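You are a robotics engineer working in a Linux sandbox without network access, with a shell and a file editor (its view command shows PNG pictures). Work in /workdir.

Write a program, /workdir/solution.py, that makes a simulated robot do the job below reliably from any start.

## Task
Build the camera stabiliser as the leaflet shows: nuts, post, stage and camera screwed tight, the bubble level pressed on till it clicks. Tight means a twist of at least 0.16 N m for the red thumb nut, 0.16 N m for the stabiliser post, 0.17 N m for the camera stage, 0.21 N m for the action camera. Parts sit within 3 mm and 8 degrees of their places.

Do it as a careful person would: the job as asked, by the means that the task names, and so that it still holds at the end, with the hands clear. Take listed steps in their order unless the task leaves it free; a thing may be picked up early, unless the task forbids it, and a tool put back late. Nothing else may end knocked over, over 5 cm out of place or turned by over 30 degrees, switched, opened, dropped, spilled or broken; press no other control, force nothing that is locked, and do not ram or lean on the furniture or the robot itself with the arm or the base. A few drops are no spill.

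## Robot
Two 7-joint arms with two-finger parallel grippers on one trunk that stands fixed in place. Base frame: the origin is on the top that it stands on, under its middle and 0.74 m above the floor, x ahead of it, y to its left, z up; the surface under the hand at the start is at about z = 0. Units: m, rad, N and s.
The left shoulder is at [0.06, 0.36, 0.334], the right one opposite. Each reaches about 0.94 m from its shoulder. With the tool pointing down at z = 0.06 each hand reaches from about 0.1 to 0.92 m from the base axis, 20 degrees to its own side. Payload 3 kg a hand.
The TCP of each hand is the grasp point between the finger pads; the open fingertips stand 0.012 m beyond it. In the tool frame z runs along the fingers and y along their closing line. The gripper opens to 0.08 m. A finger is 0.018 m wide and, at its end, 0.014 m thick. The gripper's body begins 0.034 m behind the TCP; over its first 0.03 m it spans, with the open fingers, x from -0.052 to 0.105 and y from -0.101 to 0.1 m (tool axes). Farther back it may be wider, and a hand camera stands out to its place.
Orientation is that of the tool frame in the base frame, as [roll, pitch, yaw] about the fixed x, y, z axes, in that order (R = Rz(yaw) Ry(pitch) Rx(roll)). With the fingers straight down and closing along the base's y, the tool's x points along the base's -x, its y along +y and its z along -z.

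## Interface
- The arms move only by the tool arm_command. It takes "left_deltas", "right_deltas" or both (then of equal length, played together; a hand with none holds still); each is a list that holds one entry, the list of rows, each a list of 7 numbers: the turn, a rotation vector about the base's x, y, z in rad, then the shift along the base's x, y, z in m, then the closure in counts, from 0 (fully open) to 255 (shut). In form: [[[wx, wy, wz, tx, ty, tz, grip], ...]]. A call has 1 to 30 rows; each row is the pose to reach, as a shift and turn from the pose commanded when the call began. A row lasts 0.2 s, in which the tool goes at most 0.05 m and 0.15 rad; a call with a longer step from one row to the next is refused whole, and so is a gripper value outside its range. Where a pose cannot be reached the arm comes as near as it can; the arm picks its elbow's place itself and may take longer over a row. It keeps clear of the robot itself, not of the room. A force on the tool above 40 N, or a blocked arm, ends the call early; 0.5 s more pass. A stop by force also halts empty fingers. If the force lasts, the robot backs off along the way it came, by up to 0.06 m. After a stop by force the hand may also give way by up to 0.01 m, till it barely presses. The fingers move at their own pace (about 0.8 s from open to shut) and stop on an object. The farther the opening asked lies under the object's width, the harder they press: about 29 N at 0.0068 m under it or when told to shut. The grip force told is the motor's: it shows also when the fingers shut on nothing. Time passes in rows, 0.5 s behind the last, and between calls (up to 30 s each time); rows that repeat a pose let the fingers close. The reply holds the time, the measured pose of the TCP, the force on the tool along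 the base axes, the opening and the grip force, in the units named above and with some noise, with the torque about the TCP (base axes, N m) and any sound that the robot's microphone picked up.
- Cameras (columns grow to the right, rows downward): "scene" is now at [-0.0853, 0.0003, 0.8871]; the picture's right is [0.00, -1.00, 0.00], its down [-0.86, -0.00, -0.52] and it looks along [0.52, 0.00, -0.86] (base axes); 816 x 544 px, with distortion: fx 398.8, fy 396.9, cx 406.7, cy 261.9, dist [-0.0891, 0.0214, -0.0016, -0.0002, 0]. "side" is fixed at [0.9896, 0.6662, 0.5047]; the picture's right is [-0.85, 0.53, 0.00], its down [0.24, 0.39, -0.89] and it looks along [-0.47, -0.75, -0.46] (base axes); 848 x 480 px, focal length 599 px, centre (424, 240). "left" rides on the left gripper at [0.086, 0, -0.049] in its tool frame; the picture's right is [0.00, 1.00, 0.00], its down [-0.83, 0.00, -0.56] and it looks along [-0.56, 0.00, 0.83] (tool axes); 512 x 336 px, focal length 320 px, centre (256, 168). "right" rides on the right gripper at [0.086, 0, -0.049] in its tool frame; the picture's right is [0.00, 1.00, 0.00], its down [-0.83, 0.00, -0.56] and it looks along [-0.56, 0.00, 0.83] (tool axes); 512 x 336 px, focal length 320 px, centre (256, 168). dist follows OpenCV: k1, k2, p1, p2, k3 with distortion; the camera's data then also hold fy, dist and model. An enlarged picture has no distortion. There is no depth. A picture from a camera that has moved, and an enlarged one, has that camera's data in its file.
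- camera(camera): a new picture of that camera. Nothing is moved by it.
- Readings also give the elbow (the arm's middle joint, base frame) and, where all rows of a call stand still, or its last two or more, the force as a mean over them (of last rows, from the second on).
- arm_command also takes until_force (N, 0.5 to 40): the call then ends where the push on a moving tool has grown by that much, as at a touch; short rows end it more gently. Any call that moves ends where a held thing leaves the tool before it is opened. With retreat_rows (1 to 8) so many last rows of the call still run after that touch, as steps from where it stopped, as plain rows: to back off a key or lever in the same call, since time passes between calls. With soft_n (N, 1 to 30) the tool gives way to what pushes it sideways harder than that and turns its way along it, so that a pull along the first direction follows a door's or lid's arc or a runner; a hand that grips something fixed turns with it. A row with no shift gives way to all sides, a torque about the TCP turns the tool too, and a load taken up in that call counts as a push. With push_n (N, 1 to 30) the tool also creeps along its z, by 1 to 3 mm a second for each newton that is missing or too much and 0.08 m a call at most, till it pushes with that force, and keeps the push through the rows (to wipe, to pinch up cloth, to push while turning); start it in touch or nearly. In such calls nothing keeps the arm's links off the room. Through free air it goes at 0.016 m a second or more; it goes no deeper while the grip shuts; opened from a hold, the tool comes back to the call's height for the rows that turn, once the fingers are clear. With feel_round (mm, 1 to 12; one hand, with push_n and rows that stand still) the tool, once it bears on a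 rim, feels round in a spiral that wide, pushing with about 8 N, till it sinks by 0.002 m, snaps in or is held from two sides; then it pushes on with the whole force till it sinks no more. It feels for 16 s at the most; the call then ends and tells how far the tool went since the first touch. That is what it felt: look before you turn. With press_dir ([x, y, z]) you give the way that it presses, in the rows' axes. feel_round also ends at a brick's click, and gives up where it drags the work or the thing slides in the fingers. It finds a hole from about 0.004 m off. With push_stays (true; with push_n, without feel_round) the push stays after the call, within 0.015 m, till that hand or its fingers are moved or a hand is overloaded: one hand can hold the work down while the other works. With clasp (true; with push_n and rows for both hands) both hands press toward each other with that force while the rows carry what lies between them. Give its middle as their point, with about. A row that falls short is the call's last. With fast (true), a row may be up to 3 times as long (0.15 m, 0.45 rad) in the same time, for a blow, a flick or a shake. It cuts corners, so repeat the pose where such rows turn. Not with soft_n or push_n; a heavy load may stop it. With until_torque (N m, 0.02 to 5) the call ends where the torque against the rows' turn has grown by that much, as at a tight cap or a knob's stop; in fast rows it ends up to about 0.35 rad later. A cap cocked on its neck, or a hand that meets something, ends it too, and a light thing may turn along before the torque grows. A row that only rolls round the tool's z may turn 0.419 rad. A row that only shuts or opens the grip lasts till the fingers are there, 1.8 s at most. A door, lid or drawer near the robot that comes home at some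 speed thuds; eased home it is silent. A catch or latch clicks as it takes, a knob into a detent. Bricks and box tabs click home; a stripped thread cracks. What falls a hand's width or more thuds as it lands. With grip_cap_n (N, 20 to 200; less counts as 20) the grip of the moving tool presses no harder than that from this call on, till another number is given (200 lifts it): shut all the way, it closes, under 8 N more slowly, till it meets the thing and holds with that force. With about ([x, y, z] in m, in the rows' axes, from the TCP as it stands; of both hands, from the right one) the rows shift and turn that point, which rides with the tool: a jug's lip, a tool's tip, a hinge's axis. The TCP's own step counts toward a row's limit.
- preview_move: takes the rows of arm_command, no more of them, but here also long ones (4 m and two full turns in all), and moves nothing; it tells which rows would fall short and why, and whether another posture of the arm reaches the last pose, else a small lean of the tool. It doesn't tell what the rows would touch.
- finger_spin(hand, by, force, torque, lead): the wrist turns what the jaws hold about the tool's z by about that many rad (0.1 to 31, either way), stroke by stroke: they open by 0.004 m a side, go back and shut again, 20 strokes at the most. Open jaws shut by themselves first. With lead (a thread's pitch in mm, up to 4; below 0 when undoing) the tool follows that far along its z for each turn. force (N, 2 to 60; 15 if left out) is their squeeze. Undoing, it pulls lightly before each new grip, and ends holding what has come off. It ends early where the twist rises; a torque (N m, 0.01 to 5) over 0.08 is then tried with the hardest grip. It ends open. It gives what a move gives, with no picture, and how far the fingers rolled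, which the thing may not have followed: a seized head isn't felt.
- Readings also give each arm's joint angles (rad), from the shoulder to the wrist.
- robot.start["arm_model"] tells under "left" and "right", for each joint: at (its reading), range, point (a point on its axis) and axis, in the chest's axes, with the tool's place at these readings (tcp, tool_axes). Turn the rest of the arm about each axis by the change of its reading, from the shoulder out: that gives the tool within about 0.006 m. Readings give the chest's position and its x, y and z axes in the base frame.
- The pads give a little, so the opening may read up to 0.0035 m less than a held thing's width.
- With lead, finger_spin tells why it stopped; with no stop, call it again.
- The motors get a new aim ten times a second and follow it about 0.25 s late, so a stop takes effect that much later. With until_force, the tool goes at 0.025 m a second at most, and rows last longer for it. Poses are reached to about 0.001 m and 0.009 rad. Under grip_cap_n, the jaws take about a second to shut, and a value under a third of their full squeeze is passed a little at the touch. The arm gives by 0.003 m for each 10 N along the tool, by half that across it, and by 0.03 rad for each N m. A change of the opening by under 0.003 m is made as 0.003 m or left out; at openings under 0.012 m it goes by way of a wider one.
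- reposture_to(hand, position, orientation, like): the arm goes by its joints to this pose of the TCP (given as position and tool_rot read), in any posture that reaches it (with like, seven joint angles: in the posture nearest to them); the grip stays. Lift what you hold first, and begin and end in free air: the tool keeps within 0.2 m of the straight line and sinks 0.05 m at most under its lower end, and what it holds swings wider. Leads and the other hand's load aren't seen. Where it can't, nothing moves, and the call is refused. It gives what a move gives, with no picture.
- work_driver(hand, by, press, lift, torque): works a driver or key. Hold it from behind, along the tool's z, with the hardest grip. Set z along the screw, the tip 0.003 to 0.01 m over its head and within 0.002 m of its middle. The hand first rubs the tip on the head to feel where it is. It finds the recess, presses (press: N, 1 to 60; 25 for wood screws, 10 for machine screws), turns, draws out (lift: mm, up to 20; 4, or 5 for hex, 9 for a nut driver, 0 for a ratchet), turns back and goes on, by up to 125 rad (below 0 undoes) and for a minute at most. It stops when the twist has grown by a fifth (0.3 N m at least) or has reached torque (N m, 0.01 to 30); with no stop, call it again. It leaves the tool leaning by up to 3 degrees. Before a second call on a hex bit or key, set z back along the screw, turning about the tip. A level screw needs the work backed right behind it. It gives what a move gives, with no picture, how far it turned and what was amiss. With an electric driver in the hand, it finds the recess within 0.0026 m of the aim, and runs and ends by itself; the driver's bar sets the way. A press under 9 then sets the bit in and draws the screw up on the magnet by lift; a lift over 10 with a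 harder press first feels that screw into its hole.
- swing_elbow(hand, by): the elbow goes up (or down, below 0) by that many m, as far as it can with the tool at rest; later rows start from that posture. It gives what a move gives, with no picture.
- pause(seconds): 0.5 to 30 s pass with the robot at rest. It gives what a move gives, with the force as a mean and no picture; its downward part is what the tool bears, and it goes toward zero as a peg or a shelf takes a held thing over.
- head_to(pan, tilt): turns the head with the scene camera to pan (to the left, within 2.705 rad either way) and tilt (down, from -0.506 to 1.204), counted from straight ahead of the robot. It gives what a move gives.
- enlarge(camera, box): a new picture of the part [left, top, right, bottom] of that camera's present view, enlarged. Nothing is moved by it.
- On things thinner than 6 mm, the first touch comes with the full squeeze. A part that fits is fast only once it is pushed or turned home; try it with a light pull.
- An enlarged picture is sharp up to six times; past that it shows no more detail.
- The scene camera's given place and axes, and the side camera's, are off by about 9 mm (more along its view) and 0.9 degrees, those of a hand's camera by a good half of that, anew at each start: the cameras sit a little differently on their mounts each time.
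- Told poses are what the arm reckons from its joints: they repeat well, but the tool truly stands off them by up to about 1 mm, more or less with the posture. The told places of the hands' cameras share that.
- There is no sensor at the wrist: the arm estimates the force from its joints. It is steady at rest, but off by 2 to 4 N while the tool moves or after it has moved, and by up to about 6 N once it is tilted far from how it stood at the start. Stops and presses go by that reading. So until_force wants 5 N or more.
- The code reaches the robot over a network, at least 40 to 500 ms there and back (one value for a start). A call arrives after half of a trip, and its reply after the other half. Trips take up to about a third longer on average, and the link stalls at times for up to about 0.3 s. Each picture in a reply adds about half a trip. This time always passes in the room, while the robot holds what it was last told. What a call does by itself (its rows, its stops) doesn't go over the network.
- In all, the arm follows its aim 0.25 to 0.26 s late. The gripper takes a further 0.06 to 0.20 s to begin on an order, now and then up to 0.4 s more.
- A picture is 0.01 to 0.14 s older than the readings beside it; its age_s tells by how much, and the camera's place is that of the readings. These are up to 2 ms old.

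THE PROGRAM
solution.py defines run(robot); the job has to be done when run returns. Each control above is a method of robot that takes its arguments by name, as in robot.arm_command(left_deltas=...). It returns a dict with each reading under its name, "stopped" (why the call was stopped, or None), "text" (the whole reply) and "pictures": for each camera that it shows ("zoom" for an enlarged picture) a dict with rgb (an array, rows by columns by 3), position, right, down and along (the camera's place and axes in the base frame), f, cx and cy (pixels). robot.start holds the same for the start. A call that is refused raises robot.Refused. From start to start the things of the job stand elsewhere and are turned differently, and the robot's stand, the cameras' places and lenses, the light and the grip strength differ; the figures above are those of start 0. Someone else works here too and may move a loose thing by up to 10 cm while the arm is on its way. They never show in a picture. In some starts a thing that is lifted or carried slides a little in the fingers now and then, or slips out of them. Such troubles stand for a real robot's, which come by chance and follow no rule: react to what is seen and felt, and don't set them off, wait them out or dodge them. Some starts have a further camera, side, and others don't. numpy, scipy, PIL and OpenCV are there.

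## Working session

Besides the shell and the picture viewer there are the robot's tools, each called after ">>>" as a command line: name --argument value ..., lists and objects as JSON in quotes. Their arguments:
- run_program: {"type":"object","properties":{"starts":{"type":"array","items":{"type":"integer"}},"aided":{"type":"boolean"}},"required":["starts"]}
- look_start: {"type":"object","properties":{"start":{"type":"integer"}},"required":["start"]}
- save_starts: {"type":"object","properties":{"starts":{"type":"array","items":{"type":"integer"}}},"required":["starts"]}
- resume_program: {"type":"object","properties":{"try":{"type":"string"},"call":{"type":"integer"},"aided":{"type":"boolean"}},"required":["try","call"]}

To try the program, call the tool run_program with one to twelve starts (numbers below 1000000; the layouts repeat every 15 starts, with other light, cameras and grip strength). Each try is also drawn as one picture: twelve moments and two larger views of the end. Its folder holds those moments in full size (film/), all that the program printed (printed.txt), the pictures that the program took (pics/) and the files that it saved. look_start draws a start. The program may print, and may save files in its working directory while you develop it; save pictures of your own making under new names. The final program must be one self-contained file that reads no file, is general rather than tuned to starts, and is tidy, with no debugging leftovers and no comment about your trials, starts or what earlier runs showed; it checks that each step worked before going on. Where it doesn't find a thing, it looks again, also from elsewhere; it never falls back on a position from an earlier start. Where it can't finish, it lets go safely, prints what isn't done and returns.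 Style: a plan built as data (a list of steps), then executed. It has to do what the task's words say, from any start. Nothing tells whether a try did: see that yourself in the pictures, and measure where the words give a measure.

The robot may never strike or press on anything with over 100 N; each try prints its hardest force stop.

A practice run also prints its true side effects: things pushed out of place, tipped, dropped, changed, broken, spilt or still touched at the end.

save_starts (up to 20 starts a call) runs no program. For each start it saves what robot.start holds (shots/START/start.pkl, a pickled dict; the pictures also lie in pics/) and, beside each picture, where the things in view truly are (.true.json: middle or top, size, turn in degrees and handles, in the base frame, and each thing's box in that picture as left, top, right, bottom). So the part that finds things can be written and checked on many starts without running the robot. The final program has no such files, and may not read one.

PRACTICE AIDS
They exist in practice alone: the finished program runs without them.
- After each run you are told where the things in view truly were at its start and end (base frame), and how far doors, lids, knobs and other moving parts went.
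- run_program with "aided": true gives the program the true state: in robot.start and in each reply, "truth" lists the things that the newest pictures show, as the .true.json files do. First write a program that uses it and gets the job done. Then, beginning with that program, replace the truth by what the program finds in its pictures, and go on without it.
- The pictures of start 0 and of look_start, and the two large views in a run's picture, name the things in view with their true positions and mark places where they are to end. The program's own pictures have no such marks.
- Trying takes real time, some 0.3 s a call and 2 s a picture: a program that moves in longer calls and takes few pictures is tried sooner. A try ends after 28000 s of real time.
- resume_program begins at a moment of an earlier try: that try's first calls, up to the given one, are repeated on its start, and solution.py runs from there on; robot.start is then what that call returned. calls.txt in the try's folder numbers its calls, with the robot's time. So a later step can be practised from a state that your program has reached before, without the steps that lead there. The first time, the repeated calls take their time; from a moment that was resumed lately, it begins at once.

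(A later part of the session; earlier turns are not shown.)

```bash
cd /workdir; sed -n 420,884p src/f_job.py
```

```text
    def move_away(self, thing):
        arm = self.eyes.take(self.eyes.nearest_arms(thing.centre + Y * 0.15)[0])
        self.eyes.examine(arm, thing)
        self.restage(arm, thing)

    def clear_round(self, place, reach, wanted):
        """Moves away the nearest loose part that rises over a place, other than the wanted one."""
        near = [t for t in self.bench.loose
                if t is not wanted and t.kind is not POST and t.top > place[2] and t.distance(place) < reach]
        if near:
            self.move_away(min(near, key=lambda t: t.distance(place)))

    def choose(self, kind):
        """The loose part of a kind that is surest to be one, searched for if need be."""
        for find in (self.eyes.survey, lambda: self.eyes.search(kind)):
            if not any(t.kind is kind for t in self.bench.loose):
                find()
        things = [t for t in self.bench.loose if t.kind is kind]
        if not things:
            self.eyes.struck_off, self.eyes.dismissed, self.bench.loose = [], [], []
            raise Failed(f"no {kind.name} is to be seen")
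        return min(things, key=lambda t: (t.score < CLEAR) + norm(t.centre - self.bench.foot.centre))

    def fetch(self, step):
        """Takes a part so that it can be mounted; it is restaged first where it lies badly."""
        thing = self.choose(step.kind)
        for moves in range(5):
            if moves:
                self.clear_round(self.seat(step)(Z * 0.04), 0.07, thing)
            for arm in self.eyes.nearest_arms(thing.centre + Y * step.side * 0.15):
                try:
                    self.eyes.examine(self.eyes.take(arm), thing)
                except OutOfReach:
                    continue
                arm.unwind()
                way = self.mounting_grasp(arm, thing, step)
                if way:
                    self.grip(arm, thing, *way)
                    self.lift(arm, thing)
                    return arm
                if self.restage(arm, thing):
                    thing = self.bench.loose[-1]
                    break
            else:
                break
        self.clear_round(np.r_[thing.centre[:2], 0], thing.kind.radius + 0.05, thing)
        self.eyes.forget(thing)
        raise Failed(f"found no way to take the {step.kind.name}")

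    # ---- mounting

    def lowest(self, tool, tip):
        """A tool pose, raised so far that the palm stays over a pin's tip."""
        return raised(tool, tip[2] - PALM + 3 * MM) if norm((tool.p - tip)[:2]) < 0.02 else tool

    def way_to_seat(self, course, step):
        """The course, carried on till its load hangs over its pin."""
        seat, (carrier, tip) = self.seat(step), self.pin(step)
        tip = carrier.pose(tip)
        yaws = sorted(range(-180, 180, 15), key=abs) if step.heading is None else [step.heading]
        tools = [seat @ upright((0, 0, 0), yaw * DEG) @ course.load.pose.inverse() for yaw in yaws]
        if step.kind.round:
            tools.sort(key=lambda t: abs(lean_and_roll(course.pose, t)[1]) + abs(wrapped(t.yaw - np.pi)))
        elif tools[0].axis[2] > -0.9:
            tools.sort(key=lambda t: -t.axis @ (Y * -np.sign(course.arm.shoulder[1]) + 0.3 * X))
        for tool in tools:
            low = self.lowest(tool.shifted(Z * MM), tip)
            opened = course.but(gap=min(FULL_GAP, course.gap + 0.012 * (course.arm.load is not None)))
            away = line(low, low.shifted(-low.axis * BACK_OFF), 0.01)
            if opened.is_clear([low, *away], CLOSE, self.bench.built):
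                over = course.travel(tool.shifted(Z * (tip[2] - seat.p[2] + HOVER)))
                if over.straight(low, close_to=self.bench.built).straight(away[-1], close_to=self.bench.built):
                    return over
        return course.but(q=None)

    def free_roll(self, arm, sense):
        """How far the hand can roll where it is."""
        course = Course(arm)
        room = course.roll_room(sense)
        for angle in np.arange(0.2, room + 0.2, 0.2):
            if not course.is_clear([arm.pose.turned(Z * sense * angle).shifted(Z * 3 * MM)], CLOSE, self.bench.built):
                return angle - 0.2
        return room

    def line_up(self, arm, step):
        """Brings the held part over its pin by sight. Returns the pin's tip and the tool's pose at home."""
        for _ in range(3):
            carrier, tip = self.pin(step)
            part = arm.load.moved(arm.pose)
            view = arm.snap(np.vstack([part.hull, around(carrier.pose(tip), 0.04)]))
            part = self.measure_load(arm, view)
            if arm.pose.axis[2] < -0.7:
                self.eyes.follow_work(view, [part])
                others, carrier = [part, *self.bench.apart_from(carrier, self.bench.mat)], copy(carrier)
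                lean = 0.3 * (carrier.kind is POST)
                fit([carrier], [view], (2, 1.5, 1, 1), (1.5, 1.5, 0.1, lean, lean, 2), others, about=carrier.pose(tip))
            else:
                part = self.eyes.relate(part, arm.pose.p)
                arm.load = part.moved(arm.pose.inverse())
            tip = carrier.pose(tip)
            level = part.pose.turned(swing(part.pose.axis, Z))
            if step.heading is not None:
                level = upright(tip, self.seat(step).yaw + step.heading * DEG)
            over = Pose(np.r_[tip[:2], tip[2] + HOVER], level.R) @ arm.load.pose.inverse()
            if norm((part.pose.p - tip)[:2]) < 1.5 * MM and norm(turn_vector(level.R @ part.pose.R.T)) < 2 * DEG:
                break
            arm.go(over, 0.02)
        return tip, over.shifted(Z * (self.seat(step).p[2] - tip[2] - HOVER))

    def press(self, arm):
        """Pushes down firmly and eases off again."""
        arm.go(arm.aim.shifted(-Z * 0.018), 0.001, until_force=PRESS)
        arm.go(raised(arm.aim, arm.pose.p[2]))

    def thread_bites(self, arm, step, entered):
        """Turns the held part a little under a light push: it has caught if it sinks in or stands a light pull.

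        If it has not, it is turned back, so that the work cannot come up with it.
        """
        angle = min(0.9, self.free_roll(arm, -1))
        arm.roll(-angle, ROW_TURN, about=arm.pose(arm.load.pose.p), push_n=TOUCH)
        height, seated = arm.pose.p[2], arm.aim.shifted(Z * MM)
        bites = height < entered
        if not bites:
            arm.go(seated.shifted(Z * 5 * MM), 0.002)
            bites = -arm.force[2] - SPRING * (arm.pose.p[2] - height) > PULL
        arm.go(seated, 0.002)
        if bites:
            self.turned = angle
        else:
            back = min(angle + 0.3 * step.kind.round, self.free_roll(arm, 1))
            arm.roll(back, ROW_TURN, about=arm.pose(arm.load.pose.p))
        return bites

    def thread_on(self, arm, step):
        """Lowers the held part onto its pin, as far as it goes without turning."""
        for attempt in range(4):
            tip, home = self.line_up(arm, step)
            length = tip[2] - self.seat(step).p[2]
            arm.settle(home.shifted(Z * (length + 3 * MM)), arm.load.pose.p)
            arm.clicked, self.turned, entered = False, 0.0, home.p[2] + length - step.entry * MM

            def slips_on(place):
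                arm.go(Pose(np.r_[place.p[:2], self.lowest(home, tip).p[2]], place.R), 0.005, until_force=TOUCH)
                if step.push_fit and self.push_to_click(arm, step, home, False):
                    return True
                return arm.pose.p[2] < entered or step.turns and self.thread_bites(arm, step, entered)

            is_on = slips_on(home)
            if attempt and not is_on:
                arm.follow([arm.aim] * 3, push_n=TOUCH, feel_round=3 + attempt, press_dir=[0, 0, -1])
                is_on = slips_on(arm.aim)
            if is_on:
                return home.shifted((arm.pose.p - home.p) * (1, 1, 0))
            arm.go(raised(arm.aim, home.p[2] + length + HOVER), 0.01)
        raise Failed(f"the {step.kind.name} does not go onto its pin")

    def sight(self, arm, step, part):
        """Measures a part on its pin, from a second side if need be. Tells whether it is there."""
        kind, view = step.kind, None
        reach = kind.radius if kind.round else 1.5 * kind.radius
        for _ in range(2):
            points = around(part.pose(Z * kind.height / 2), reach + 0.04)
            view = self.eyes.look(arm, points, 0.14 + 1.5 * reach, part, view)
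            seen = self.find_on_pin(view, step, part)
            if seen.score > PLAUSIBLE:
                part.pose, part.score = seen.pose, seen.score
                return True
        return False

    def find_on_pin(self, view, step, part):
        bench, kind = self.bench, step.kind
        with bench.without(part):
            self.eyes.follow_work(view, [part], twisted=bool(step.turns))
            seat, (carrier, tip) = self.seat(step), self.pin(step)
            others, guesses = bench.apart_from(bench.mat), []
        highest = carrier.pose(tip)[2] - seat.p[2] if part is self.pending else MM
        for height, yaw in product(np.arange(0, highest, 3 * MM), range(0, 360, 360 if kind.round else 10)):
            pose = seat @ upright(Z * height, yaw * DEG) @ kind.hanging
            guesses.append(Thing(kind, pose))
            slide(view, guesses[-1], others, 1.5 * MM)
            guesses[-1].pose = pose
        guesses = sorted(guesses, key=lambda g: -g.score)[:4]
        for guess in guesses:
            fit([guess], [view], (4, 3, 2, 1.5, 1), (0.2, 0.2, 3, 0, 0, 0 if kind.round else 8), others, about=seat.p)
            guess.score = likeness([guess], [view], others) * (guess.pose.p[2] > seat.p[2] - 5 * MM)
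        return max(guesses, key=lambda g: g.score)

    def holds(self, arm, part):
        """The grasps for a part that sits on its pin, each with the course to just before it and on to it."""
        for grasp in sorted(grasps(self.bench, part, True),
                            key=lambda g: self.effort(arm, g) + 0.1 * abs(wrapped(g.pose.yaw - np.pi))):
            before = Course(arm, grasp.gap).travel(grasp.before)
            there = before.straight(grasp.pose, close_to=[part])
            if there:
                yield grasp, before, there

    def take_hold(self, arm, part):
        """Grips a part that sits on its pin, from above."""
        for grasp, course, _ in self.holds(arm, part):
            if grasp.pose.axis[2] < -0.99:
                return self.grip(arm, part, grasp, course)
        raise Failed(f"found no way to grip the {part.kind.name} on its pin")

    def drive(self, arm, step, drive_home, home, again):
        """Drives the held part home and lets go of it. Tells whether that felt right."""
        if not self.pending:
            self.pending = arm.load.moved(arm.pose)
            self.bench.built.append(self.pending)
        try:
            with self.bench.without(self.pending):
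                return drive_home(arm, step, home, again)
        finally:
            self.let_go(arm)

    def bring(self, arm, step):
        """Carries the held part to its pin and sets it on. If it is lost over the pin, it may have fallen onto it."""
        try:
            arm.run(self.way_to_seat(Course(arm), step))
            if step.turns and step.kind.round:
                arm.roll(max(0.0, self.free_roll(arm, 1) - 0.6))
            return self.thread_on(arm, step)
        except Slipped as slip:
            if norm((slip.part.pose.p - self.seat(step).p)[:2]) < 0.02:
                self.pending, self.turned = Thing(step.kind, self.seat(step)), 0.0
                self.bench.built.append(self.pending)
            raise

    def mount(self, step, drive_home):
        if self.pending:
            arm, felt_home = self.eyes.take(self.eyes.nearest_arms(self.pending.centre + Y * step.side)[0]), False
        else:
            arm = self.fetch(step)
            felt_home = self.drive(arm, step, drive_home, self.bring(arm, step), False)
        for tolerance in (3.2 * MM, 4.5 * MM, 4.5 * MM):
            if not self.sight(arm, step, self.pending):
                self.bench.built.remove(self.pending)
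                self.pending = None
                raise Failed(f"the {step.kind.name} is not on its pin")
            height = self.pending.pose.p[2] - self.seat(step).p[2]
            if felt_home and height < tolerance:
                self.pending.pose = upright(self.seat(step).p, self.pending.pose.yaw) @ step.kind.hanging
                self.pending = None
                return
            self.take_hold(arm, self.pending)
            felt_home = self.drive(arm, step, drive_home, arm.aim.shifted(-Z * height), True)
        raise Failed(f"the {step.kind.name} does not go home")

    def push_down(self, arm, step, home, again):
        if again:
            arm.go(home, 0.003, until_force=2 * TOUCH)
        return True

    def push_to_click(self, arm, step, home, again):
        if again or not arm.clicked:
            self.press(arm)
        return arm.clicked or again

    def try_twist(self, arm, gap):
        """Turns the held part on by a hair and opens the fingers. Returns the twist that this takes off the wrist."""
        arm.roll(-NUDGE, NUDGE * 0.6)
        twist, arm.load = arm.torque[2], None
        arm.set_gap(gap)
        return abs(twist - arm.torque[2])

    def turn_tight(self, arm, step, home, again):
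        """Screws the held part down in strokes till, at the end of its thread, it bears its twist twice running."""
        width, axis, part, twists = arm.gap, arm.pose(arm.load.pose.p), self.pending, []
        length = step.turns * 2 * np.pi
        give_up = max(self.turned, length) + 5 * np.pi
        if again:
            arm.go(home, 0.003, until_force=TOUCH)
            twists = [BEARS]  # it may be tight already
        for _ in range(int(3 * step.turns) + 18):
            room, before = self.free_roll(arm, -1) - 3 * NUDGE, arm.pose
            whole = min(room, max(abs(length - self.turned), 3 * NUDGE))
            quick = np.clip(length - LAST_BIT - self.turned, 0, whole)
            strokes = (quick, ROW_ROLL, 0.4), (whole - quick, 0.12 if width < 0.03 else 0.06, step.brake)
            for angle, rate, brake in strokes if room > 0.3 and not twists else ():
                sink = min(angle * THREAD_PITCH / (2 * np.pi), max(0.0, arm.aim.p[2] - home.p[2]))
                if angle > NUDGE and arm.roll(-angle, rate, sink, axis, until_torque=brake):
                    break
            twist = self.try_twist(arm, width + 0.012 if step.kind.round else FULL_GAP)
            twists = [*twists, twist] if twist > BEARS else []
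            stroke = (0.2 + lean_and_roll(before, arm.pose)[1]) % (2 * np.pi) - 0.2
            part.pose, self.turned = part.pose.turned(-Z * stroke), self.turned + stroke
            faces_ahead = step.kind.round or not DEG < wrapped(part.pose.yaw - self.seat(step).yaw) < 25 * DEG
            is_tight = min([0, 0, *twists][-2:]) > step.twist and self.turned > length - LAST_BIT
            if is_tight and faces_ahead or len(twists) == 7:
                return True
            if self.turned > give_up:
                break
            arm.relax()
            arm.go(Pose(np.r_[axis[:2], max(arm.aim.p[2], home.p[2])], turn(swing(arm.aim.axis, -Z)) @ arm.aim.R))
            if self.free_roll(arm, -1) < (2 * NUDGE if twists else 2):
                back = self.free_roll(arm, 1)
                arm.roll(back if step.kind.round else np.pi * (back >= np.pi))
            arm.set_gap(0)
            if abs(arm.gap - width) > 3 * MM:
                raise Failed(f"the {step.kind.name} has come off its thread")
            axis = arm.aim.p
        return False

    # ---- the steps

    def look_round(self, step):
        self.bench.clear()
        self.eyes.first_survey()

    def tune_cameras(self, step):
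        for arm in self.arms[::-1]:
            if not arm.calibrated:
                self.eyes.calibrate(self.eyes.take(arm))

    def slide_on(self, step):
        self.mount(step, self.push_down)

    def screw_on(self, step):
        self.mount(step, self.turn_tight)

    def press_on(self, step):
        self.mount(step, self.push_to_click)

    def stays_in_reach(self, thing):
        with self.foreseen(thing):
            roomy = [grasp for grasp in grasps(self.bench, thing, False) if grasp.margin == WIDE]
            return any(self.way_to_grasp(arm, thing, grasp)[1] for arm in self.arms for grasp in roomy[:12])

    def make_room(self, step):
        """Moves those parts away that no hand could reach beside the growing stabiliser."""
        self.finish(step)
        near = [t for t in self.bench.loose if t.kind is not POST and norm(t.centre - self.bench.foot.centre) < 0.22]
        for thing in [t for t in near if not self.stays_in_reach(t)]:
            self.move_away(thing)

    def way_to_swing(self, arm, part, pivot, angle):
        """The most of an angle by which a part can be swung in one grasp, that grasp and the course to it."""
        ways = []
        for grasp, before, course in islice(self.holds(arm, part), 12):
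            with self.bench.without(part):
                for partly in np.linspace(0, angle, int(abs(angle) / 0.25) + 2)[1:]:
                    pose = grasp.pose.turned(Z * partly, pivot)
                    course = course.straight(pose, close_to=self.bench.built)
                    if not course.straight(pose.shifted(-pose.axis * BACK_OFF), close_to=self.bench.built):
                        break
                    ways.append((partly, grasp, before))
                else:
                    break
        return max(ways, key=lambda way: abs(way[0]), default=None)

    def point_handle(self, step):
        """Swings the handle round on the post till it points as the leaflet shows."""
        seated, handle = next(s for s in PLAN if s.kind is HANDLE), next(t for t in self.bench.built if t.kind is HANDLE)
        arm = self.eyes.take(max(self.arms, key=lambda arm: norm(arm.pose.p - arm.berth.p)))
        for attempt in range(6):
            if not self.sight(arm, seated, handle):
                raise Failed("the handle is not to be seen on the post")
            seat = self.seat(seated)
            handle.pose = upright(seat.p, handle.pose.yaw) @ HANDLE.hanging
            off = wrapped(seat.yaw - handle.pose.yaw)
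            if abs(off) < 4 * DEG:
                return
            off += np.sign(off) * min(attempt, 2) * DEG
            way = self.way_to_swing(arm, handle, seat.p, off)
            if not way:
                arm = self.eyes.take(arm.other)
                continue
            self.grip(arm, handle, *way[1:])
            arm.roll(way[0], ROW_TURN, about=seat.p, until_torque=seated.brake)
            handle.pose = arm.load.moved(arm.pose).pose
            self.let_go(arm)
        raise Failed("the handle does not point ahead")

    def finish(self, step):
        for arm in self.arms:
            arm.park()

    # ---- carrying out the plan

    def free_hands(self):
        """After a failure: puts down what is held, and backs off."""
        for arm in self.arms:
            arm.aim = arm.pose
            with suppress(Failed, self.robot.Refused):
                if arm.load:
                    arm.go(raised(arm.pose, max(t.top for t in self.bench.built) + arm.load.kind.height + 0.04), 0.01)
                    self.lay_down(arm)
                    continue
            with suppress(Failed, self.robot.Refused):
                if arm.load:
                    arm.go(Pose(arm.pose.p * (1, 1, 0), arm.pose.R), 0.01, until_force=TOUCH)
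            with suppress(self.robot.Refused):
                if norm(arm.pose.p - arm.berth.p) > 0.01:
                    self.let_go(arm)

    def attempt(self, step):
        """Does a step, and after a failure looks round and tries again. Tells whether it is done."""
        for attempt in range(10 if step.needed else 2):
            try:
                if attempt and self.bench.built:
                    self.eyes.survey()
                step.action(self, step)
                return True
            except Exception as trouble:  # whatever went wrong, nothing may stay in the hands
                print(f"{step.name}: {trouble}")
                self.free_hands()
        return False

    def carry_out(self):
        """Works through the plan. Returns the steps that are not done."""
        left_out = []
        while self.to_do:
            step = self.to_do[0]
            if not self.attempt(step):
                if step.needed:
                    with suppress(Failed, self.robot.Refused):
                        self.finish(step)
                    break
                left_out.append(step)
            self.to_do.pop(0)
        return left_out + self.to_do


@dataclass(eq=False)
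class Step:
    name: str
    action: object
    kind: Kind = None
    seat: tuple = None        # the part's place in the foot's frame, in mm
    turns: float = 0          # after which its thread begins to bear
    twist: float = 0          # N m that make it tight
    brake: float = 0.3        # N m at which a turn is broken off
    entry: float = np.inf     # mm by which it has surely slipped over its pin, without a pull to try it
    heading: float = None     # degrees against the foot at which it is set on, to face ahead when it is tight
    side: int = 1             # the hand that is preferred: 1 is the left one
    push_fit: bool = False
    needed: bool = True       # whether the later steps depend on it


STUDS = (STUD_SPACING, -STUD_SPACING)
PLAN = [
    Step("look round", Job.look_round),
    Step("tune the hand cameras", Job.tune_cameras),
    *[Step("put on a large counterweight", Job.slide_on, LARGE, (x, 0, z), entry=6, side=-1)
      for z in (12, 22) for x in STUDS],
    *[Step("put on a small counterweight", Job.slide_on, SMALL, (x, 0, 32), entry=6, side=-1) for x in STUDS],
    *[Step("screw on a thumb nut", Job.screw_on, NUT, (x, 0, 41), turns=6.41, twist=0.16, entry=3, side=-1)
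      for x in STUDS],
    Step("make room round the foot", Job.make_room, needed=False),
    Step("screw on the post", Job.screw_on, POST, (0, 0, 12), turns=3.96, twist=0.16, brake=0.22),
    Step("put on the bearing ring", Job.slide_on, RING, (0, 0, 128), entry=16),
    Step("put on the handle", Job.slide_on, HANDLE, (0, 0, 136), entry=16),
    Step("point the handle ahead", Job.point_handle, needed=False),
    Step("put on the collar", Job.slide_on, COLLAR, (0, 0, 156), entry=16),
    Step("screw on the stage", Job.screw_on, STAGE, (0, 0, 167.5), turns=2.96, twist=0.17),
    Step("screw on the camera", Job.screw_on, CAMERA, (0, 0, 189.5), turns=2.96, twist=0.21, heading=-4),
    Step("press on the bubble level", Job.press_on, LEVEL, (0, 0, 233.5), entry=3, push_fit=True),
    Step("point the handle ahead again", Job.point_handle, needed=False),
    Step("take the hands away", Job.finish),
]


def run(robot):
    not_done = Job(robot, PLAN).carry_out()
    print("Not done: " + ", ".join(step.name for step in not_done) if not_done else "The stabiliser is built.")
```

```bash
cd /workdir; cat src/c_vision.py
```

```text
# ---------------------------------------------------------------------------- vision

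ANY = (-1e3, -999, 999, 1e3)
COLOURS = {  # hue, saturation and value, each rising, level and falling, with the mat as reference
    "dark": (ANY, ANY, (-1, 0, 0.28, 0.40)),
    "steel": (ANY, (-1, 0, 0.14, 0.24), (0.18, 0.28, 9, 10)),
    "sheen": ((160, 180, 240, 260), (-1, 0, 0.30, 0.40), (0.55, 0.75, 9, 10)),
    "brass": ((36, 40, 85, 95), (0.26, 0.40, 9, 10), (0.12, 0.22, 9, 10)),
    "dull brass": ((30, 34, 85, 95), (0.62, 0.72, 9, 10), (0.12, 0.22, 9, 10)),
    "glint": ((50, 60, 100, 125), (0.12, 0.19, 9, 10), (0.70, 0.85, 9, 10)),
    "red": ((-25, -15, 11, 17), (0.40, 0.55, 9, 10), (0.08, 0.15, 9, 10)),
    "orange": ((9, 15, 27, 33), (0.48, 0.60, 9, 10), (0.10, 0.18, 9, 10)),
    "green": ((62, 72, 125, 140), (0.35, 0.50, 9, 10), (0.12, 0.25, 9, 10)),
    "blue": ((180, 195, 240, 255), (0.35, 0.50, 9, 10), (0.06, 0.12, 9, 10)),
    "wood": ((24, 30, 42, 47), (0.30, 0.40, 0.65, 0.78), (0.12, 0.22, 9, 10)),
    "paper": (ANY, (-1, 0, 0.16, 0.24), (0.50, 0.65, 9, 10)),
    "mat": ((38, 44, 62, 75), (0.10, 0.17, 0.29, 0.36), (0.25, 0.40, 0.8, 1.0)),
}
MAT_COLOUR = np.array([0.57, 0.55, 0.44])
DIRECTIONS = 8
FAINT, PLAUSIBLE, CLEAR, SURE = 0.11, 0.18, 0.38, 0.48  # scores of likeness
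HAIR, CLOSE, WIDE = 1.2 * MM, 4 * MM, 18 * MM  # margins to obstacles


def grid(xs, ys, z):
    return np.array(list(product(np.arange(*xs), np.arange(*ys), [z])))


def camera_pose(picture):
    axes = np.column_stack([picture["right"], picture["down"], picture["along"]])
    return Pose(picture["position"], Rotation.from_matrix(axes).as_matrix())


class View:
    """A picture, with its camera's pose corrected by the mount's error."""

    def __init__(self, picture, mount, mat_colour):
        self.told = camera_pose(picture)
        self.pose, self.mat_colour = self.told @ mount, mat_colour
        self.in_the_way = []
        self.f, self.centre = picture["f"], np.array([picture["cx"], picture["cy"]]) - 0.5
        self.rgb = cv2.GaussianBlur(picture["rgb"].astype("f4"), (0, 0), 0.9)
        self.tones = np.sqrt(self.rgb * 255 + 400)
        self.size = np.array(self.rgb.shape[1::-1])

    @property
    def eye(self):
        return self.pose.p

    def project(self, points, pose=None):
        Q = (pose or self.pose).local(points)
        return self.centre + self.f * Q[..., :2] / np.maximum(Q[..., 2:], 1e-3)

    def shows(self, pixels, margin=3):
        return ((pixels > margin) & (pixels < self.size - 1 - margin)).all(-1)

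    def scale(self, point):
        """Metres to a pixel."""
        return norm(point - self.eye) / self.f

    def on_plane(self, pixels, z):
        rays = np.insert((pixels - self.centre) / self.f, 2, 1, axis=-1) @ self.pose.R.T
        return self.eye + rays * (z - self.eye[2]) / rays[..., 2:]

    def colour_at(self, points):
        pixels = self.project(points)
        u, v = pixels[self.shows(pixels)].round().astype(int).T
        return np.median(self.rgb[v, u], axis=0)

    def middle_of(self, colour, points):
        """The pixel in the middle of those points that have a colour."""
        pixels = self.project(points)
        pixels = pixels[self.shows(pixels)]
        u, v = pixels.round().astype(int).T
        return np.average(pixels, axis=0, weights=self.colour_map(colour)[v, u] + 1e-3)

    @cached_property
    def colour_maps(self):
        hsv = cv2.cvtColor(self.rgb * (MAT_COLOUR / self.mat_colour).astype("f4"), cv2.COLOR_RGB2HSV)
        channels = (hsv[..., 0] + 60) % 360 - 60, hsv[..., 1], hsv[..., 2]
        maps = {name: np.prod([np.minimum((c - a) / (b - a), (e - c) / (e - d)).clip(0, 1)
                               for c, (a, b, d, e) in zip(channels, ranges)], axis=0)
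                for name, ranges in COLOURS.items()}
        maps["steel"] = np.maximum(maps["steel"], maps["sheen"])
        maps["brass"] = np.max([maps["brass"], maps["dull brass"], maps["glint"]], axis=0)
        return np.array(list(maps.values()))

    def colour_map(self, colour):
        return self.colour_maps[list(COLOURS).index(colour)]

    def only(self, colour):
        """This view with nothing in it but the patches of one colour."""
        view = copy(self)
        view.tones = cv2.merge([cv2.GaussianBlur(self.colour_map(colour), (0, 0), 1.5) * 60 + 1000] * 3)
        return view

    @cached_property
    def edge_maps(self):
        """For each direction of an edge, how clearly one runs near each pixel."""
        gx, gy = (cv2.Sobel(self.tones, cv2.CV_32F, *d, scale=1 / 8) for d in ((1, 0), (0, 1)))
        xx, xy, yy = (gx * gx).sum(2), (gx * gy).sum(2), (gy * gy).sum(2)
        energy = xx + yy + 1e-6
        strength = energy / (energy + 30)
        maps = []
        for angle in np.arange(DIRECTIONS) * np.pi / DIRECTIONS:
            c, s = float(np.cos(angle)), float(np.sin(angle))
            aligned = (s * s * xx - 2 * s * c * xy + c * c * yy) / energy
            maps.append(cv2.GaussianBlur(strength * aligned ** 4, (0, 0), 1.0))
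        return np.array(maps)

    def tangents(self, points, directions):
        pixels = self.project(points)
        return pixels, unit(self.project(points + 1e-4 * directions) - pixels)

    def edges_near(self, points, directions, reach):
        """The picture's edges across from the model's: their pixels, normals and weights."""
        pixels, along = self.tangents(points, directions)
        across = along[:, ::-1] * (1, -1)
        span = max(2.0, reach / self.scale(points.mean(0)))
        offsets = np.arange(-np.ceil(span) - 2, np.ceil(span) + 3)
        grid = (pixels[:, None, None] + offsets[:, None, None] * across[:, None, None]
                + np.array([[-1.5], [0], [1.5]]) * along[:, None, None])
        profile = cv2.remap(self.tones, grid.reshape(len(points), -1, 2).astype("f4"), None, cv2.INTER_LINEAR,
                            borderMode=cv2.BORDER_REPLICATE).reshape(len(points), -1, 3, 3).mean(2)
        slope = norm(profile[:, 2:] - profile[:, :-2]) / 2
        before, here, after, offsets = slope[:, :-2], slope[:, 1:-1], slope[:, 2:], offsets[2:-2]
        peaks = (here >= after) & (here > before)
        best = np.arange(len(points)), np.argmax(peaks * np.sqrt(here) * np.exp(-0.7 * (offsets / span) ** 2), 1)
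        light = profile[best[0][:, None], best[1][:, None] + np.arange(5)] ** 4  # a lens blurs light, not tones
        a, b, c = np.log(1 + norm(light[:, 2:] - light[:, :-2])).T
        shift = offsets[best[1]] + np.clip((a - c) / 2 / np.minimum(a - 2 * b + c, -1e-6), -1.2, 1.2)
        return pixels + shift[:, None] * across, across, np.clip((here[best] - 1) / 5, 0, 1) * peaks.any(1)

    def apart_from(self, things):
        """A map that is 0 where these things cover the picture, and 1 elsewhere."""
        free = np.ones(self.size[::-1], "u1")
        for thing in things:
            for solid in thing.kind.solids:
                pixels = self.project(thing.pose(solid.skin(solid.radius / 4)[0]))
                if self.shows(pixels).any():
                    cv2.fillConvexPoly(free, cv2.convexHull(pixels.clip(-9999, 9999).astype("i4")), 0)
        return free

    def in_sight(self, points, others):
        return self.shows(self.project(points)) & ~hidden(points, self.eye, [*others, *self.in_the_way])


def spacing(kind):
    return max(1.5 * MM, kind.radius / 40)


def fit(things, views, reaches, give, others=(), mount=False, about=None):
    """Moves the things as one, so that their edges meet those in the pictures.

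    `reaches` are the search widths in mm, pass by pass. `give` is how far the present pose may
    be off: along x, y, z in mm and round them in degrees, about the middle or a given point. With
    `mount`, the error of the camera's mount is found as well, given to the views and returned.
    """
    give = np.r_[give, [10, 10, 10, 1, 1, 1] * mount] * np.tile(np.repeat([MM, DEG], 3), 1 + mount)
    middle = np.mean([t.centre for t in things], axis=0) if about is None else about
    error, moved = views[0].told.inverse() @ views[0].pose, np.zeros(len(give))
    for reach in reaches:
        found = []
        for view, thing in product(views, things):
            points, tangents = thing.outline(view.eye, spacing(thing.kind))
            seen = view.in_sight(points, [t for t in (*things, *others) if t is not thing])
            if seen.any():
                found.append((view, points[seen], *view.edges_near(points[seen], tangents[seen], reach * MM)))
        if not found:
            break

        def changes(x):
            x = x * give
            motion = Pose().turned(x[3:6], middle).shifted(x[:3])
            return motion, error @ Pose(x[6:9], turn(x[9:])) if mount else None

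        def misses(x):
            motion, fixed = changes(x)
            return np.concatenate([((view.project(motion(points), fixed and view.told @ fixed) - pixels) * across)
                                   .sum(1) * view.scale(middle) / MM for view, points, pixels, across, _ in found])

        x = np.zeros(len(give))
        miss, trust = misses(x), np.concatenate([f[-1] for f in found])
        J = np.column_stack([(misses(1e-3 * e) - miss) / 1e-3 for e in np.eye(len(x))])
        for share in (0.6, 0.6, 0.3, 0.3, 0.3):
            weights = trust / (1 + ((miss + J @ x) / (share * reach)) ** 2) / reach
            x = -np.linalg.solve(J.T @ (J * weights[:, None]) + np.eye(len(x)), J.T @ (weights * miss) + moved)
        motion, fixed = changes(x)
        middle, moved = motion(middle), moved + x
        for thing in things:
            thing.pose = motion @ thing.pose
        if mount:
            error = fixed
            for view in views:
                view.pose = view.told @ error
    return error


def likeness(things, views, others=(), enough=np.inf):
    """From 0 to 1: how well the things' edges and colours agree with the pictures.

    It is lowered if most of their outline is out of sight, unless `enough` points of it show.
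    """
    edges, colours, total = [], [], 0
    for view, thing in product(views, things):
        hiding = [t for t in (*things, *others) if t is not thing]
        points, tangents = thing.outline(view.eye, spacing(thing.kind))
        seen = view.in_sight(points, hiding)
        total += len(points)
        if seen.any():
            slack = max(0.4 * MM, 0.9 * view.scale(thing.centre), thing.kind.radius / 150)
            pixels, _, trust = view.edges_near(points[seen], tangents[seen], 1.5 * slack)
            miss = norm(pixels - view.project(points[seen])) * view.scale(thing.centre)
            edges.extend(trust * np.exp(-(miss / slack) ** 2))
            points, colour = thing.face(view.eye)
            seen = view.in_sight(points, hiding)
            u, v = view.project(points[seen]).round().astype(int).T
            colours.extend(view.colour_maps[colour[seen], v, u])
    if not edges or not colours:
        return 0.0
    return np.mean(edges) * (0.2 + 0.8 * np.mean(colours)) * min(1, len(edges) / min(total / 1.5, enough))


def marks(thing, views, others):
    """From 0 to 1: how well the colours agree, with each of the thing's solids counting alike."""
    shares = []
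    for solid in thing.kind.solids:
        skin, normals = solid.skin(max(solid.radius / 4, MM))
        found = []
        for view in views:
            facing = (normals * unit(thing.pose.local(view.eye) - skin)).sum(1) > 0.3
            points = thing.pose(skin[facing] - normals[facing] * 0.05 * MM)
            u, v = view.project(points[view.in_sight(points, [thing, *others])]).round().astype(int).T
            found.extend(view.colour_map(solid.colour)[v, u])
        if len(found) > 8:
            shares.append(np.mean(found))
    return np.mean(shares or [0])


def slide(view, thing, others, window):
    """Shifts the thing to where the picture looks most like it, and scores it there."""
    points, tangents = thing.outline(view.eye, max(2.5 * MM, thing.kind.radius / 25))
    seen = ~hidden(points, view.eye, others)
    pixels, along = view.tangents(points[seen], tangents[seen])
    direction = np.round(np.arctan2(along[:, 1], along[:, 0]) / np.pi * DIRECTIONS).astype(int) % DIRECTIONS
    skin, colour = thing.face(view.eye)
    shown = ~hidden(skin, view.eye, others)
    if min(seen.mean(), shown.mean()) < 0.3:
        return
    span = int(window / view.scale(thing.centre))
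    shifts = np.array(list(product(np.arange(-span, span + 1, 1 if span < 12 else 2), repeat=2)))

    def mean(maps, layer, at):
        u, v = (np.clip(at[:, k, None].round().astype(int) + shifts[:, k], 0, view.size[k] - 1) for k in (0, 1))
        return maps[layer[:, None], v, u].mean(0)

    scores = (mean(view.edge_maps, direction, pixels)
              * (0.1 + mean(view.colour_maps, colour[shown], view.project(skin[shown]))))
    target = view.on_plane(view.project(thing.centre) + shifts[scores.argmax()], thing.centre[2])
    thing.pose, thing.score = thing.pose.shifted(target - thing.centre), scores.max()


def blobs(view, kind, region, known):
    """Pixels where the picture has a new patch of the kind's colour and size, the clearest first."""
    solid = kind.solids[0]
    size = np.sort(solid.half)[1] / view.scale(view.on_plane(view.size / 2, 0))
    shrink = max(1.0, size / 6)
    colours = {solid.colour, "steel" if kind is STAGE else "green" if kind is LEVEL else solid.colour}

    def blurred(image, by):
        image = cv2.resize(image, None, fx=1 / shrink, fy=1 / shrink, interpolation=cv2.INTER_AREA)
        return cv2.GaussianBlur(image, (0, 0), by * size / shrink)

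    ground = cv2.medianBlur(view.tones.clip(0, 255).astype("u1"), 2 * min(int(3 * size), 100) + 1)
    stands_out = (norm(view.tones - ground) / 20).clip(0.2, 1)
    match = np.max([view.colour_map(c) for c in colours], axis=0) * stands_out
    match *= view.apart_from(thing for thing in known if thing.kind in PARTS)
    enclosed = np.sort([blurred(edges, 1.0) for edges in view.edge_maps], axis=0)[:5].mean(0)
    match = (blurred(match, 0.7) - blurred(match, 1.8)) * enclosed / (enclosed + 0.02)
    v, u = np.nonzero((match == cv2.dilate(match, np.ones((5, 5)))) & (match > 0.02))
    pixels = ((np.c_[u, v] + 0.5) * shrink - 0.5)[np.argsort(-match[v, u])]
    return pixels[region(view.on_plane(pixels, MAT_HEIGHT + min(kind.height / 2, 0.03)))]


def nearest_to_rays(eyes, points):
    across = [np.eye(3) - np.outer(d, d) for d in unit(np.array(points) - eyes)]
    return np.linalg.solve(sum(across) + 1e-3 * np.eye(3), sum(A @ p for A, p in zip(across, points)) + 1e-3 * points[0])


def ramp(inward):
    """From 0 at an edge to 1 a little way inside it."""
    return np.clip(inward / CLOSE, 0, 1)


class Bench:
    """What is known to stand on the bench."""

    def __init__(self):
        self.clear()

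    def clear(self):
        self.mat, self.fixtures, self.built, self.loose = None, [], [], []

    @property
    def things(self):
        return [t for t in (self.mat, *self.fixtures, *self.built, *self.loose) if t]

    def outside(self, points):
        """How far points lie beyond the mat's edge, seen from above."""
        return (np.abs(self.mat.pose.local(points)[..., :2]) - MAT.solids[1].half[:2]).max(-1)

    def in_area(self, points):
        """Whether points lie on or near the mat, and not behind the leaflet."""
        inside = self.outside(points) < 0.16
        for leaflet in self.fixtures[:1]:
            local = leaflet.pose.local(points)
            inside &= (local[..., 1] < 0.01) | (np.abs(local[..., 0]) > LEAFLET.solids[0].half[0])
        return inside

    @property
    def foot(self):
        return self.built[0]

    def move_work(self, pose):
        """Puts the foot there, with all that is built on it."""
        foot = self.foot.pose
        motion = Pose().turned(Z * (pose.yaw - foot.yaw), foot.p).shifted(pose.p - foot.p)
        for thing in self.built:
            thing.pose = motion @ thing.pose

    @contextmanager
    def without(self, thing):
        things = self.loose if thing in self.loose else self.built
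        index = things.index(thing)
        things.remove(thing)
        try:
            yield
        finally:
            things.insert(index, thing)

    def apart_from(self, *things):
        return [t for t in self.things if t not in things]

    def is_clear(self, spheres, margin, close_to=()):
        """Whether spheres keep a margin; near some things, and then the ground, a hair is enough."""
        centres, radii = spheres[:, :3], spheres[:, 3]
        if (centres[:, 2] - radii).min() < (HAIR if close_to else margin):
            return False
        things, grown = self.things, radii[:, None] + margin
        middles = np.array([thing.centre for thing in things])
        apart = norm(middles - middles.clip((centres - grown).min(0), (centres + grown).max(0)))
        for thing in (thing for thing, distance in zip(things, apart) if distance < thing.kind.radius):
            needed = radii + (HAIR if close_to and thing in (self.mat, *close_to) else margin)
            near = (norm(centres - thing.centre) < thing.kind.radius + needed) & (centres[:, 2] < thing.top + needed)
            if near.any() and (thing.distance(centres[near]) < needed[near]).any():
                return False
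        return True

    def intrusion(self, spheres):
        """How far spheres reach into the clutter that may lie to the left and right of the mat."""
        beyond = np.abs(self.mat.pose.local(spheres[:, :3])[:, 0]) - MAT.solids[1].half[0] - 0.05
        return max(0.0, (np.minimum(beyond, 0.1 - spheres[:, 2]) + spheres[:, 3]).max())

    def height_over_ground(self, kind, pose):
        """How far a thing is over the table, the mat or, being a part, the foot's plate."""
        points, plate = pose(kind.hull), FOOT.solids[0]
        ground = MAT_HEIGHT * (ramp(-self.outside(points)) if self.mat else kind is not MAT)
        if self.built and kind in PARTS:
            on_plate = ramp(-plate.distance(self.foot.pose.local(points) * (1, 1, 0) + plate.pose.p))
            ground = ground + (plate.pose.p[2] + plate.half[2]) * on_plate
        return (points[:, 2] - ground).min()

    def rest(self, view, kind, pose):
        """The pose, moved along the line of sight till the thing lies on the ground."""
        for _ in range(3):
            sight = view.eye - pose(kind.centre)
            pose = pose.shifted(-sight / sight[2] * self.height_over_ground(kind, pose))
        return pose

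    def slopes(self, kind, place, others):
        """The level directions in which a part at a place may slope down from something that it leans on."""
        ways, leans = np.array([turn(Z * a * DEG) @ X for a in range(0, 360, 30)]), False
        for height in (0.5 * MAT_HEIGHT, 1.5 * MAT_HEIGHT):
            ends = np.r_[place[:2], height] + np.array([-ways, ways]) * (kind.radius + CLOSE)
            behind, ahead = np.any([np.zeros(ends.shape[:2]), *(t.distance(ends) < CLOSE for t in others)], axis=0)
            leans |= behind & ~ahead
        return ways[leans]

    def attitudes(self, kind, place, others):
        """The orientations in which a kind can lie at a place; upright comes first."""
        if kind in (MAT, LEAFLET):
            return [turn(Z * (90 + a) * DEG) for a in range(-15, 16, 3)]
        found, step = [], 22.5 if kind.round and kind.radius < 0.05 else 15
        for up in kind.rests:
            yaws = [0] if kind.round and abs(up[2]) == 1 else np.arange(0, 180 if kind.reversible else 360, step)
            found += [turn(Z * yaw * DEG) @ turn(swing(up, Z)) for yaw in yaws]
        if kind.round and kind not in (POST, PEG):
            for way, up in product(self.slopes(kind, place, others), [up for up in kind.rests if abs(up[2]) == 1]):
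                found += [turn(np.cross(Z, way) * a * DEG) @ turn(swing(up, Z)) for a in (14, 26, 38, 50, 64)]
        return found

    def candidates(self, view, kind, pixel, others, only_upright=False):
        """The likeliest ways for a kind to lie at a pixel, fitted and scored."""
        anchor = kind.solids[0]
        place = view.on_plane(pixel, MAT_HEIGHT + anchor.pose.p[2])
        window = np.clip(anchor.half.max() - 0.4 * np.median(anchor.half), 0.009, 0.07)
        found = []
        for R in self.attitudes(kind, place, others)[:1 if only_upright else None]:
            found.append(Thing(kind, self.rest(view, kind, Pose(place - R @ anchor.pose.p, R))))
            slide(view, found[-1], others, window)
        found = sorted(found, key=lambda t: -t.score)[:8 if kind in (HANDLE, CAMERA) else 4]
        for thing in found:
            standing = thing.pose.tilt < DEG
            lean = 0 if standing and (kind.round or kind.radius > 0.1) else 6
            coarse = max(1, kind.radius / 0.06)
            if window > 0.03:
                slide(view, thing, others, window / 2)
            for reaches in ((4 * coarse, 3 * coarse), (2 * coarse, 1.5)):
                thing.pose = self.rest(view, kind, thing.pose)
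                fit([thing], [view], reaches, (10, 10, 0, lean, lean, 10), others)
            thing.score = likeness([thing], [view], others) * (1 if standing else 0.92)
        return sorted(found, key=lambda t: -t.score)

    def resolve(self, thing, views):
        """The best way for a thing to lie, by several views of it. Its small marks tell its ends apart."""
        kind, others, anchor = thing.kind, self.apart_from(thing), thing.kind.solids[0].pose.p

        def refined(guess):
            fit([guess], views, (5, 3, 2, 1.5, 1), (4, 4, 4, 8, 8, 8), others)
            guess.score = likeness([guess], views, others)
            return guess

        def merit(guess):
            sunk = min(0.0, self.height_over_ground(kind, guess.pose) + 2 * MM)
            return guess.score * np.exp(sunk / (10 * MM)) * (0.5 + marks(guess, views, others))

        guesses = [self.candidates(view, kind, view.project(thing.pose(anchor)), others) for view in views]
        crossing = nearest_to_rays([v.eye for v in views], [g[0].centre for g in guesses])
        guesses = [g.moved(Pose(crossing - g.centre)) for found in guesses for g in found[:3]] + [copy(thing)]
        best = max(map(refined, guesses), key=merit)
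        for _ in range(2):
            flipped = [Thing(kind, best.pose.turned(axis * np.pi, best.pose(anchor))) for axis in best.pose.R.T]
            before, best = best, max([best, *map(refined, flipped)], key=merit)
            if best is before or kind.round:
                break
        return best

    def recognise(self, views, wanted, region, known, expected=()):
        """Finds up to the wanted number of each kind, apart from the known things."""
        found = []
        for big, (only_upright, needed) in product((True, False), ((True, CLEAR), (False, PLAUSIBLE))):
            others, guesses = [*known, *found], []
            lacking = {k: n - sum(t.kind is k for t in found) for k, n in wanted.items()
                       if (k.radius > 0.035) == big and (k.round or not only_upright)}
            for view, kind in product(views, lacking):
                hints = [view.project(t.pose(kind.solids[0].pose.p)) for t in expected if t.kind is kind]
                pixels = np.vstack([*hints, blobs(view, kind, region, others)])
                covering = [t for t in others if t.kind is not FOOT or only_upright]
                pixels = pixels[~hidden(view.on_plane(pixels, 0.015), view.eye, covering + view.in_the_way)]
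                for pixel in pixels[:lacking[kind] + (16 if only_upright else 5 if big else 10)] if lacking[kind] else ():
                    if big and any(t.kind is kind and t.score > SURE for t, _ in guesses):
                        break
                    guesses.append((self.candidates(view, kind, pixel, others, only_upright)[0], view))
            accepted = []
            for guess, view in sorted(guesses, key=lambda g: -g[0].score):
                points = guess.pose(guess.kind.hull)
                taken = hidden(points + 0.2 * (points - view.eye), view.eye, accepted).mean() > 0.6
                clash = any((t.distance(points) < -2 * MM).mean() > 0.04 or norm(t.centre - guess.centre) < 0.01
                            for t in (*others, *accepted) if t.kind is not MAT)
                if guess.score > needed and lacking[guess.kind] and region(guess.centre) and not (taken or clash):
                    accepted.append(guess)
                    lacking[guess.kind] -= 1
            found += accepted
        return found
```

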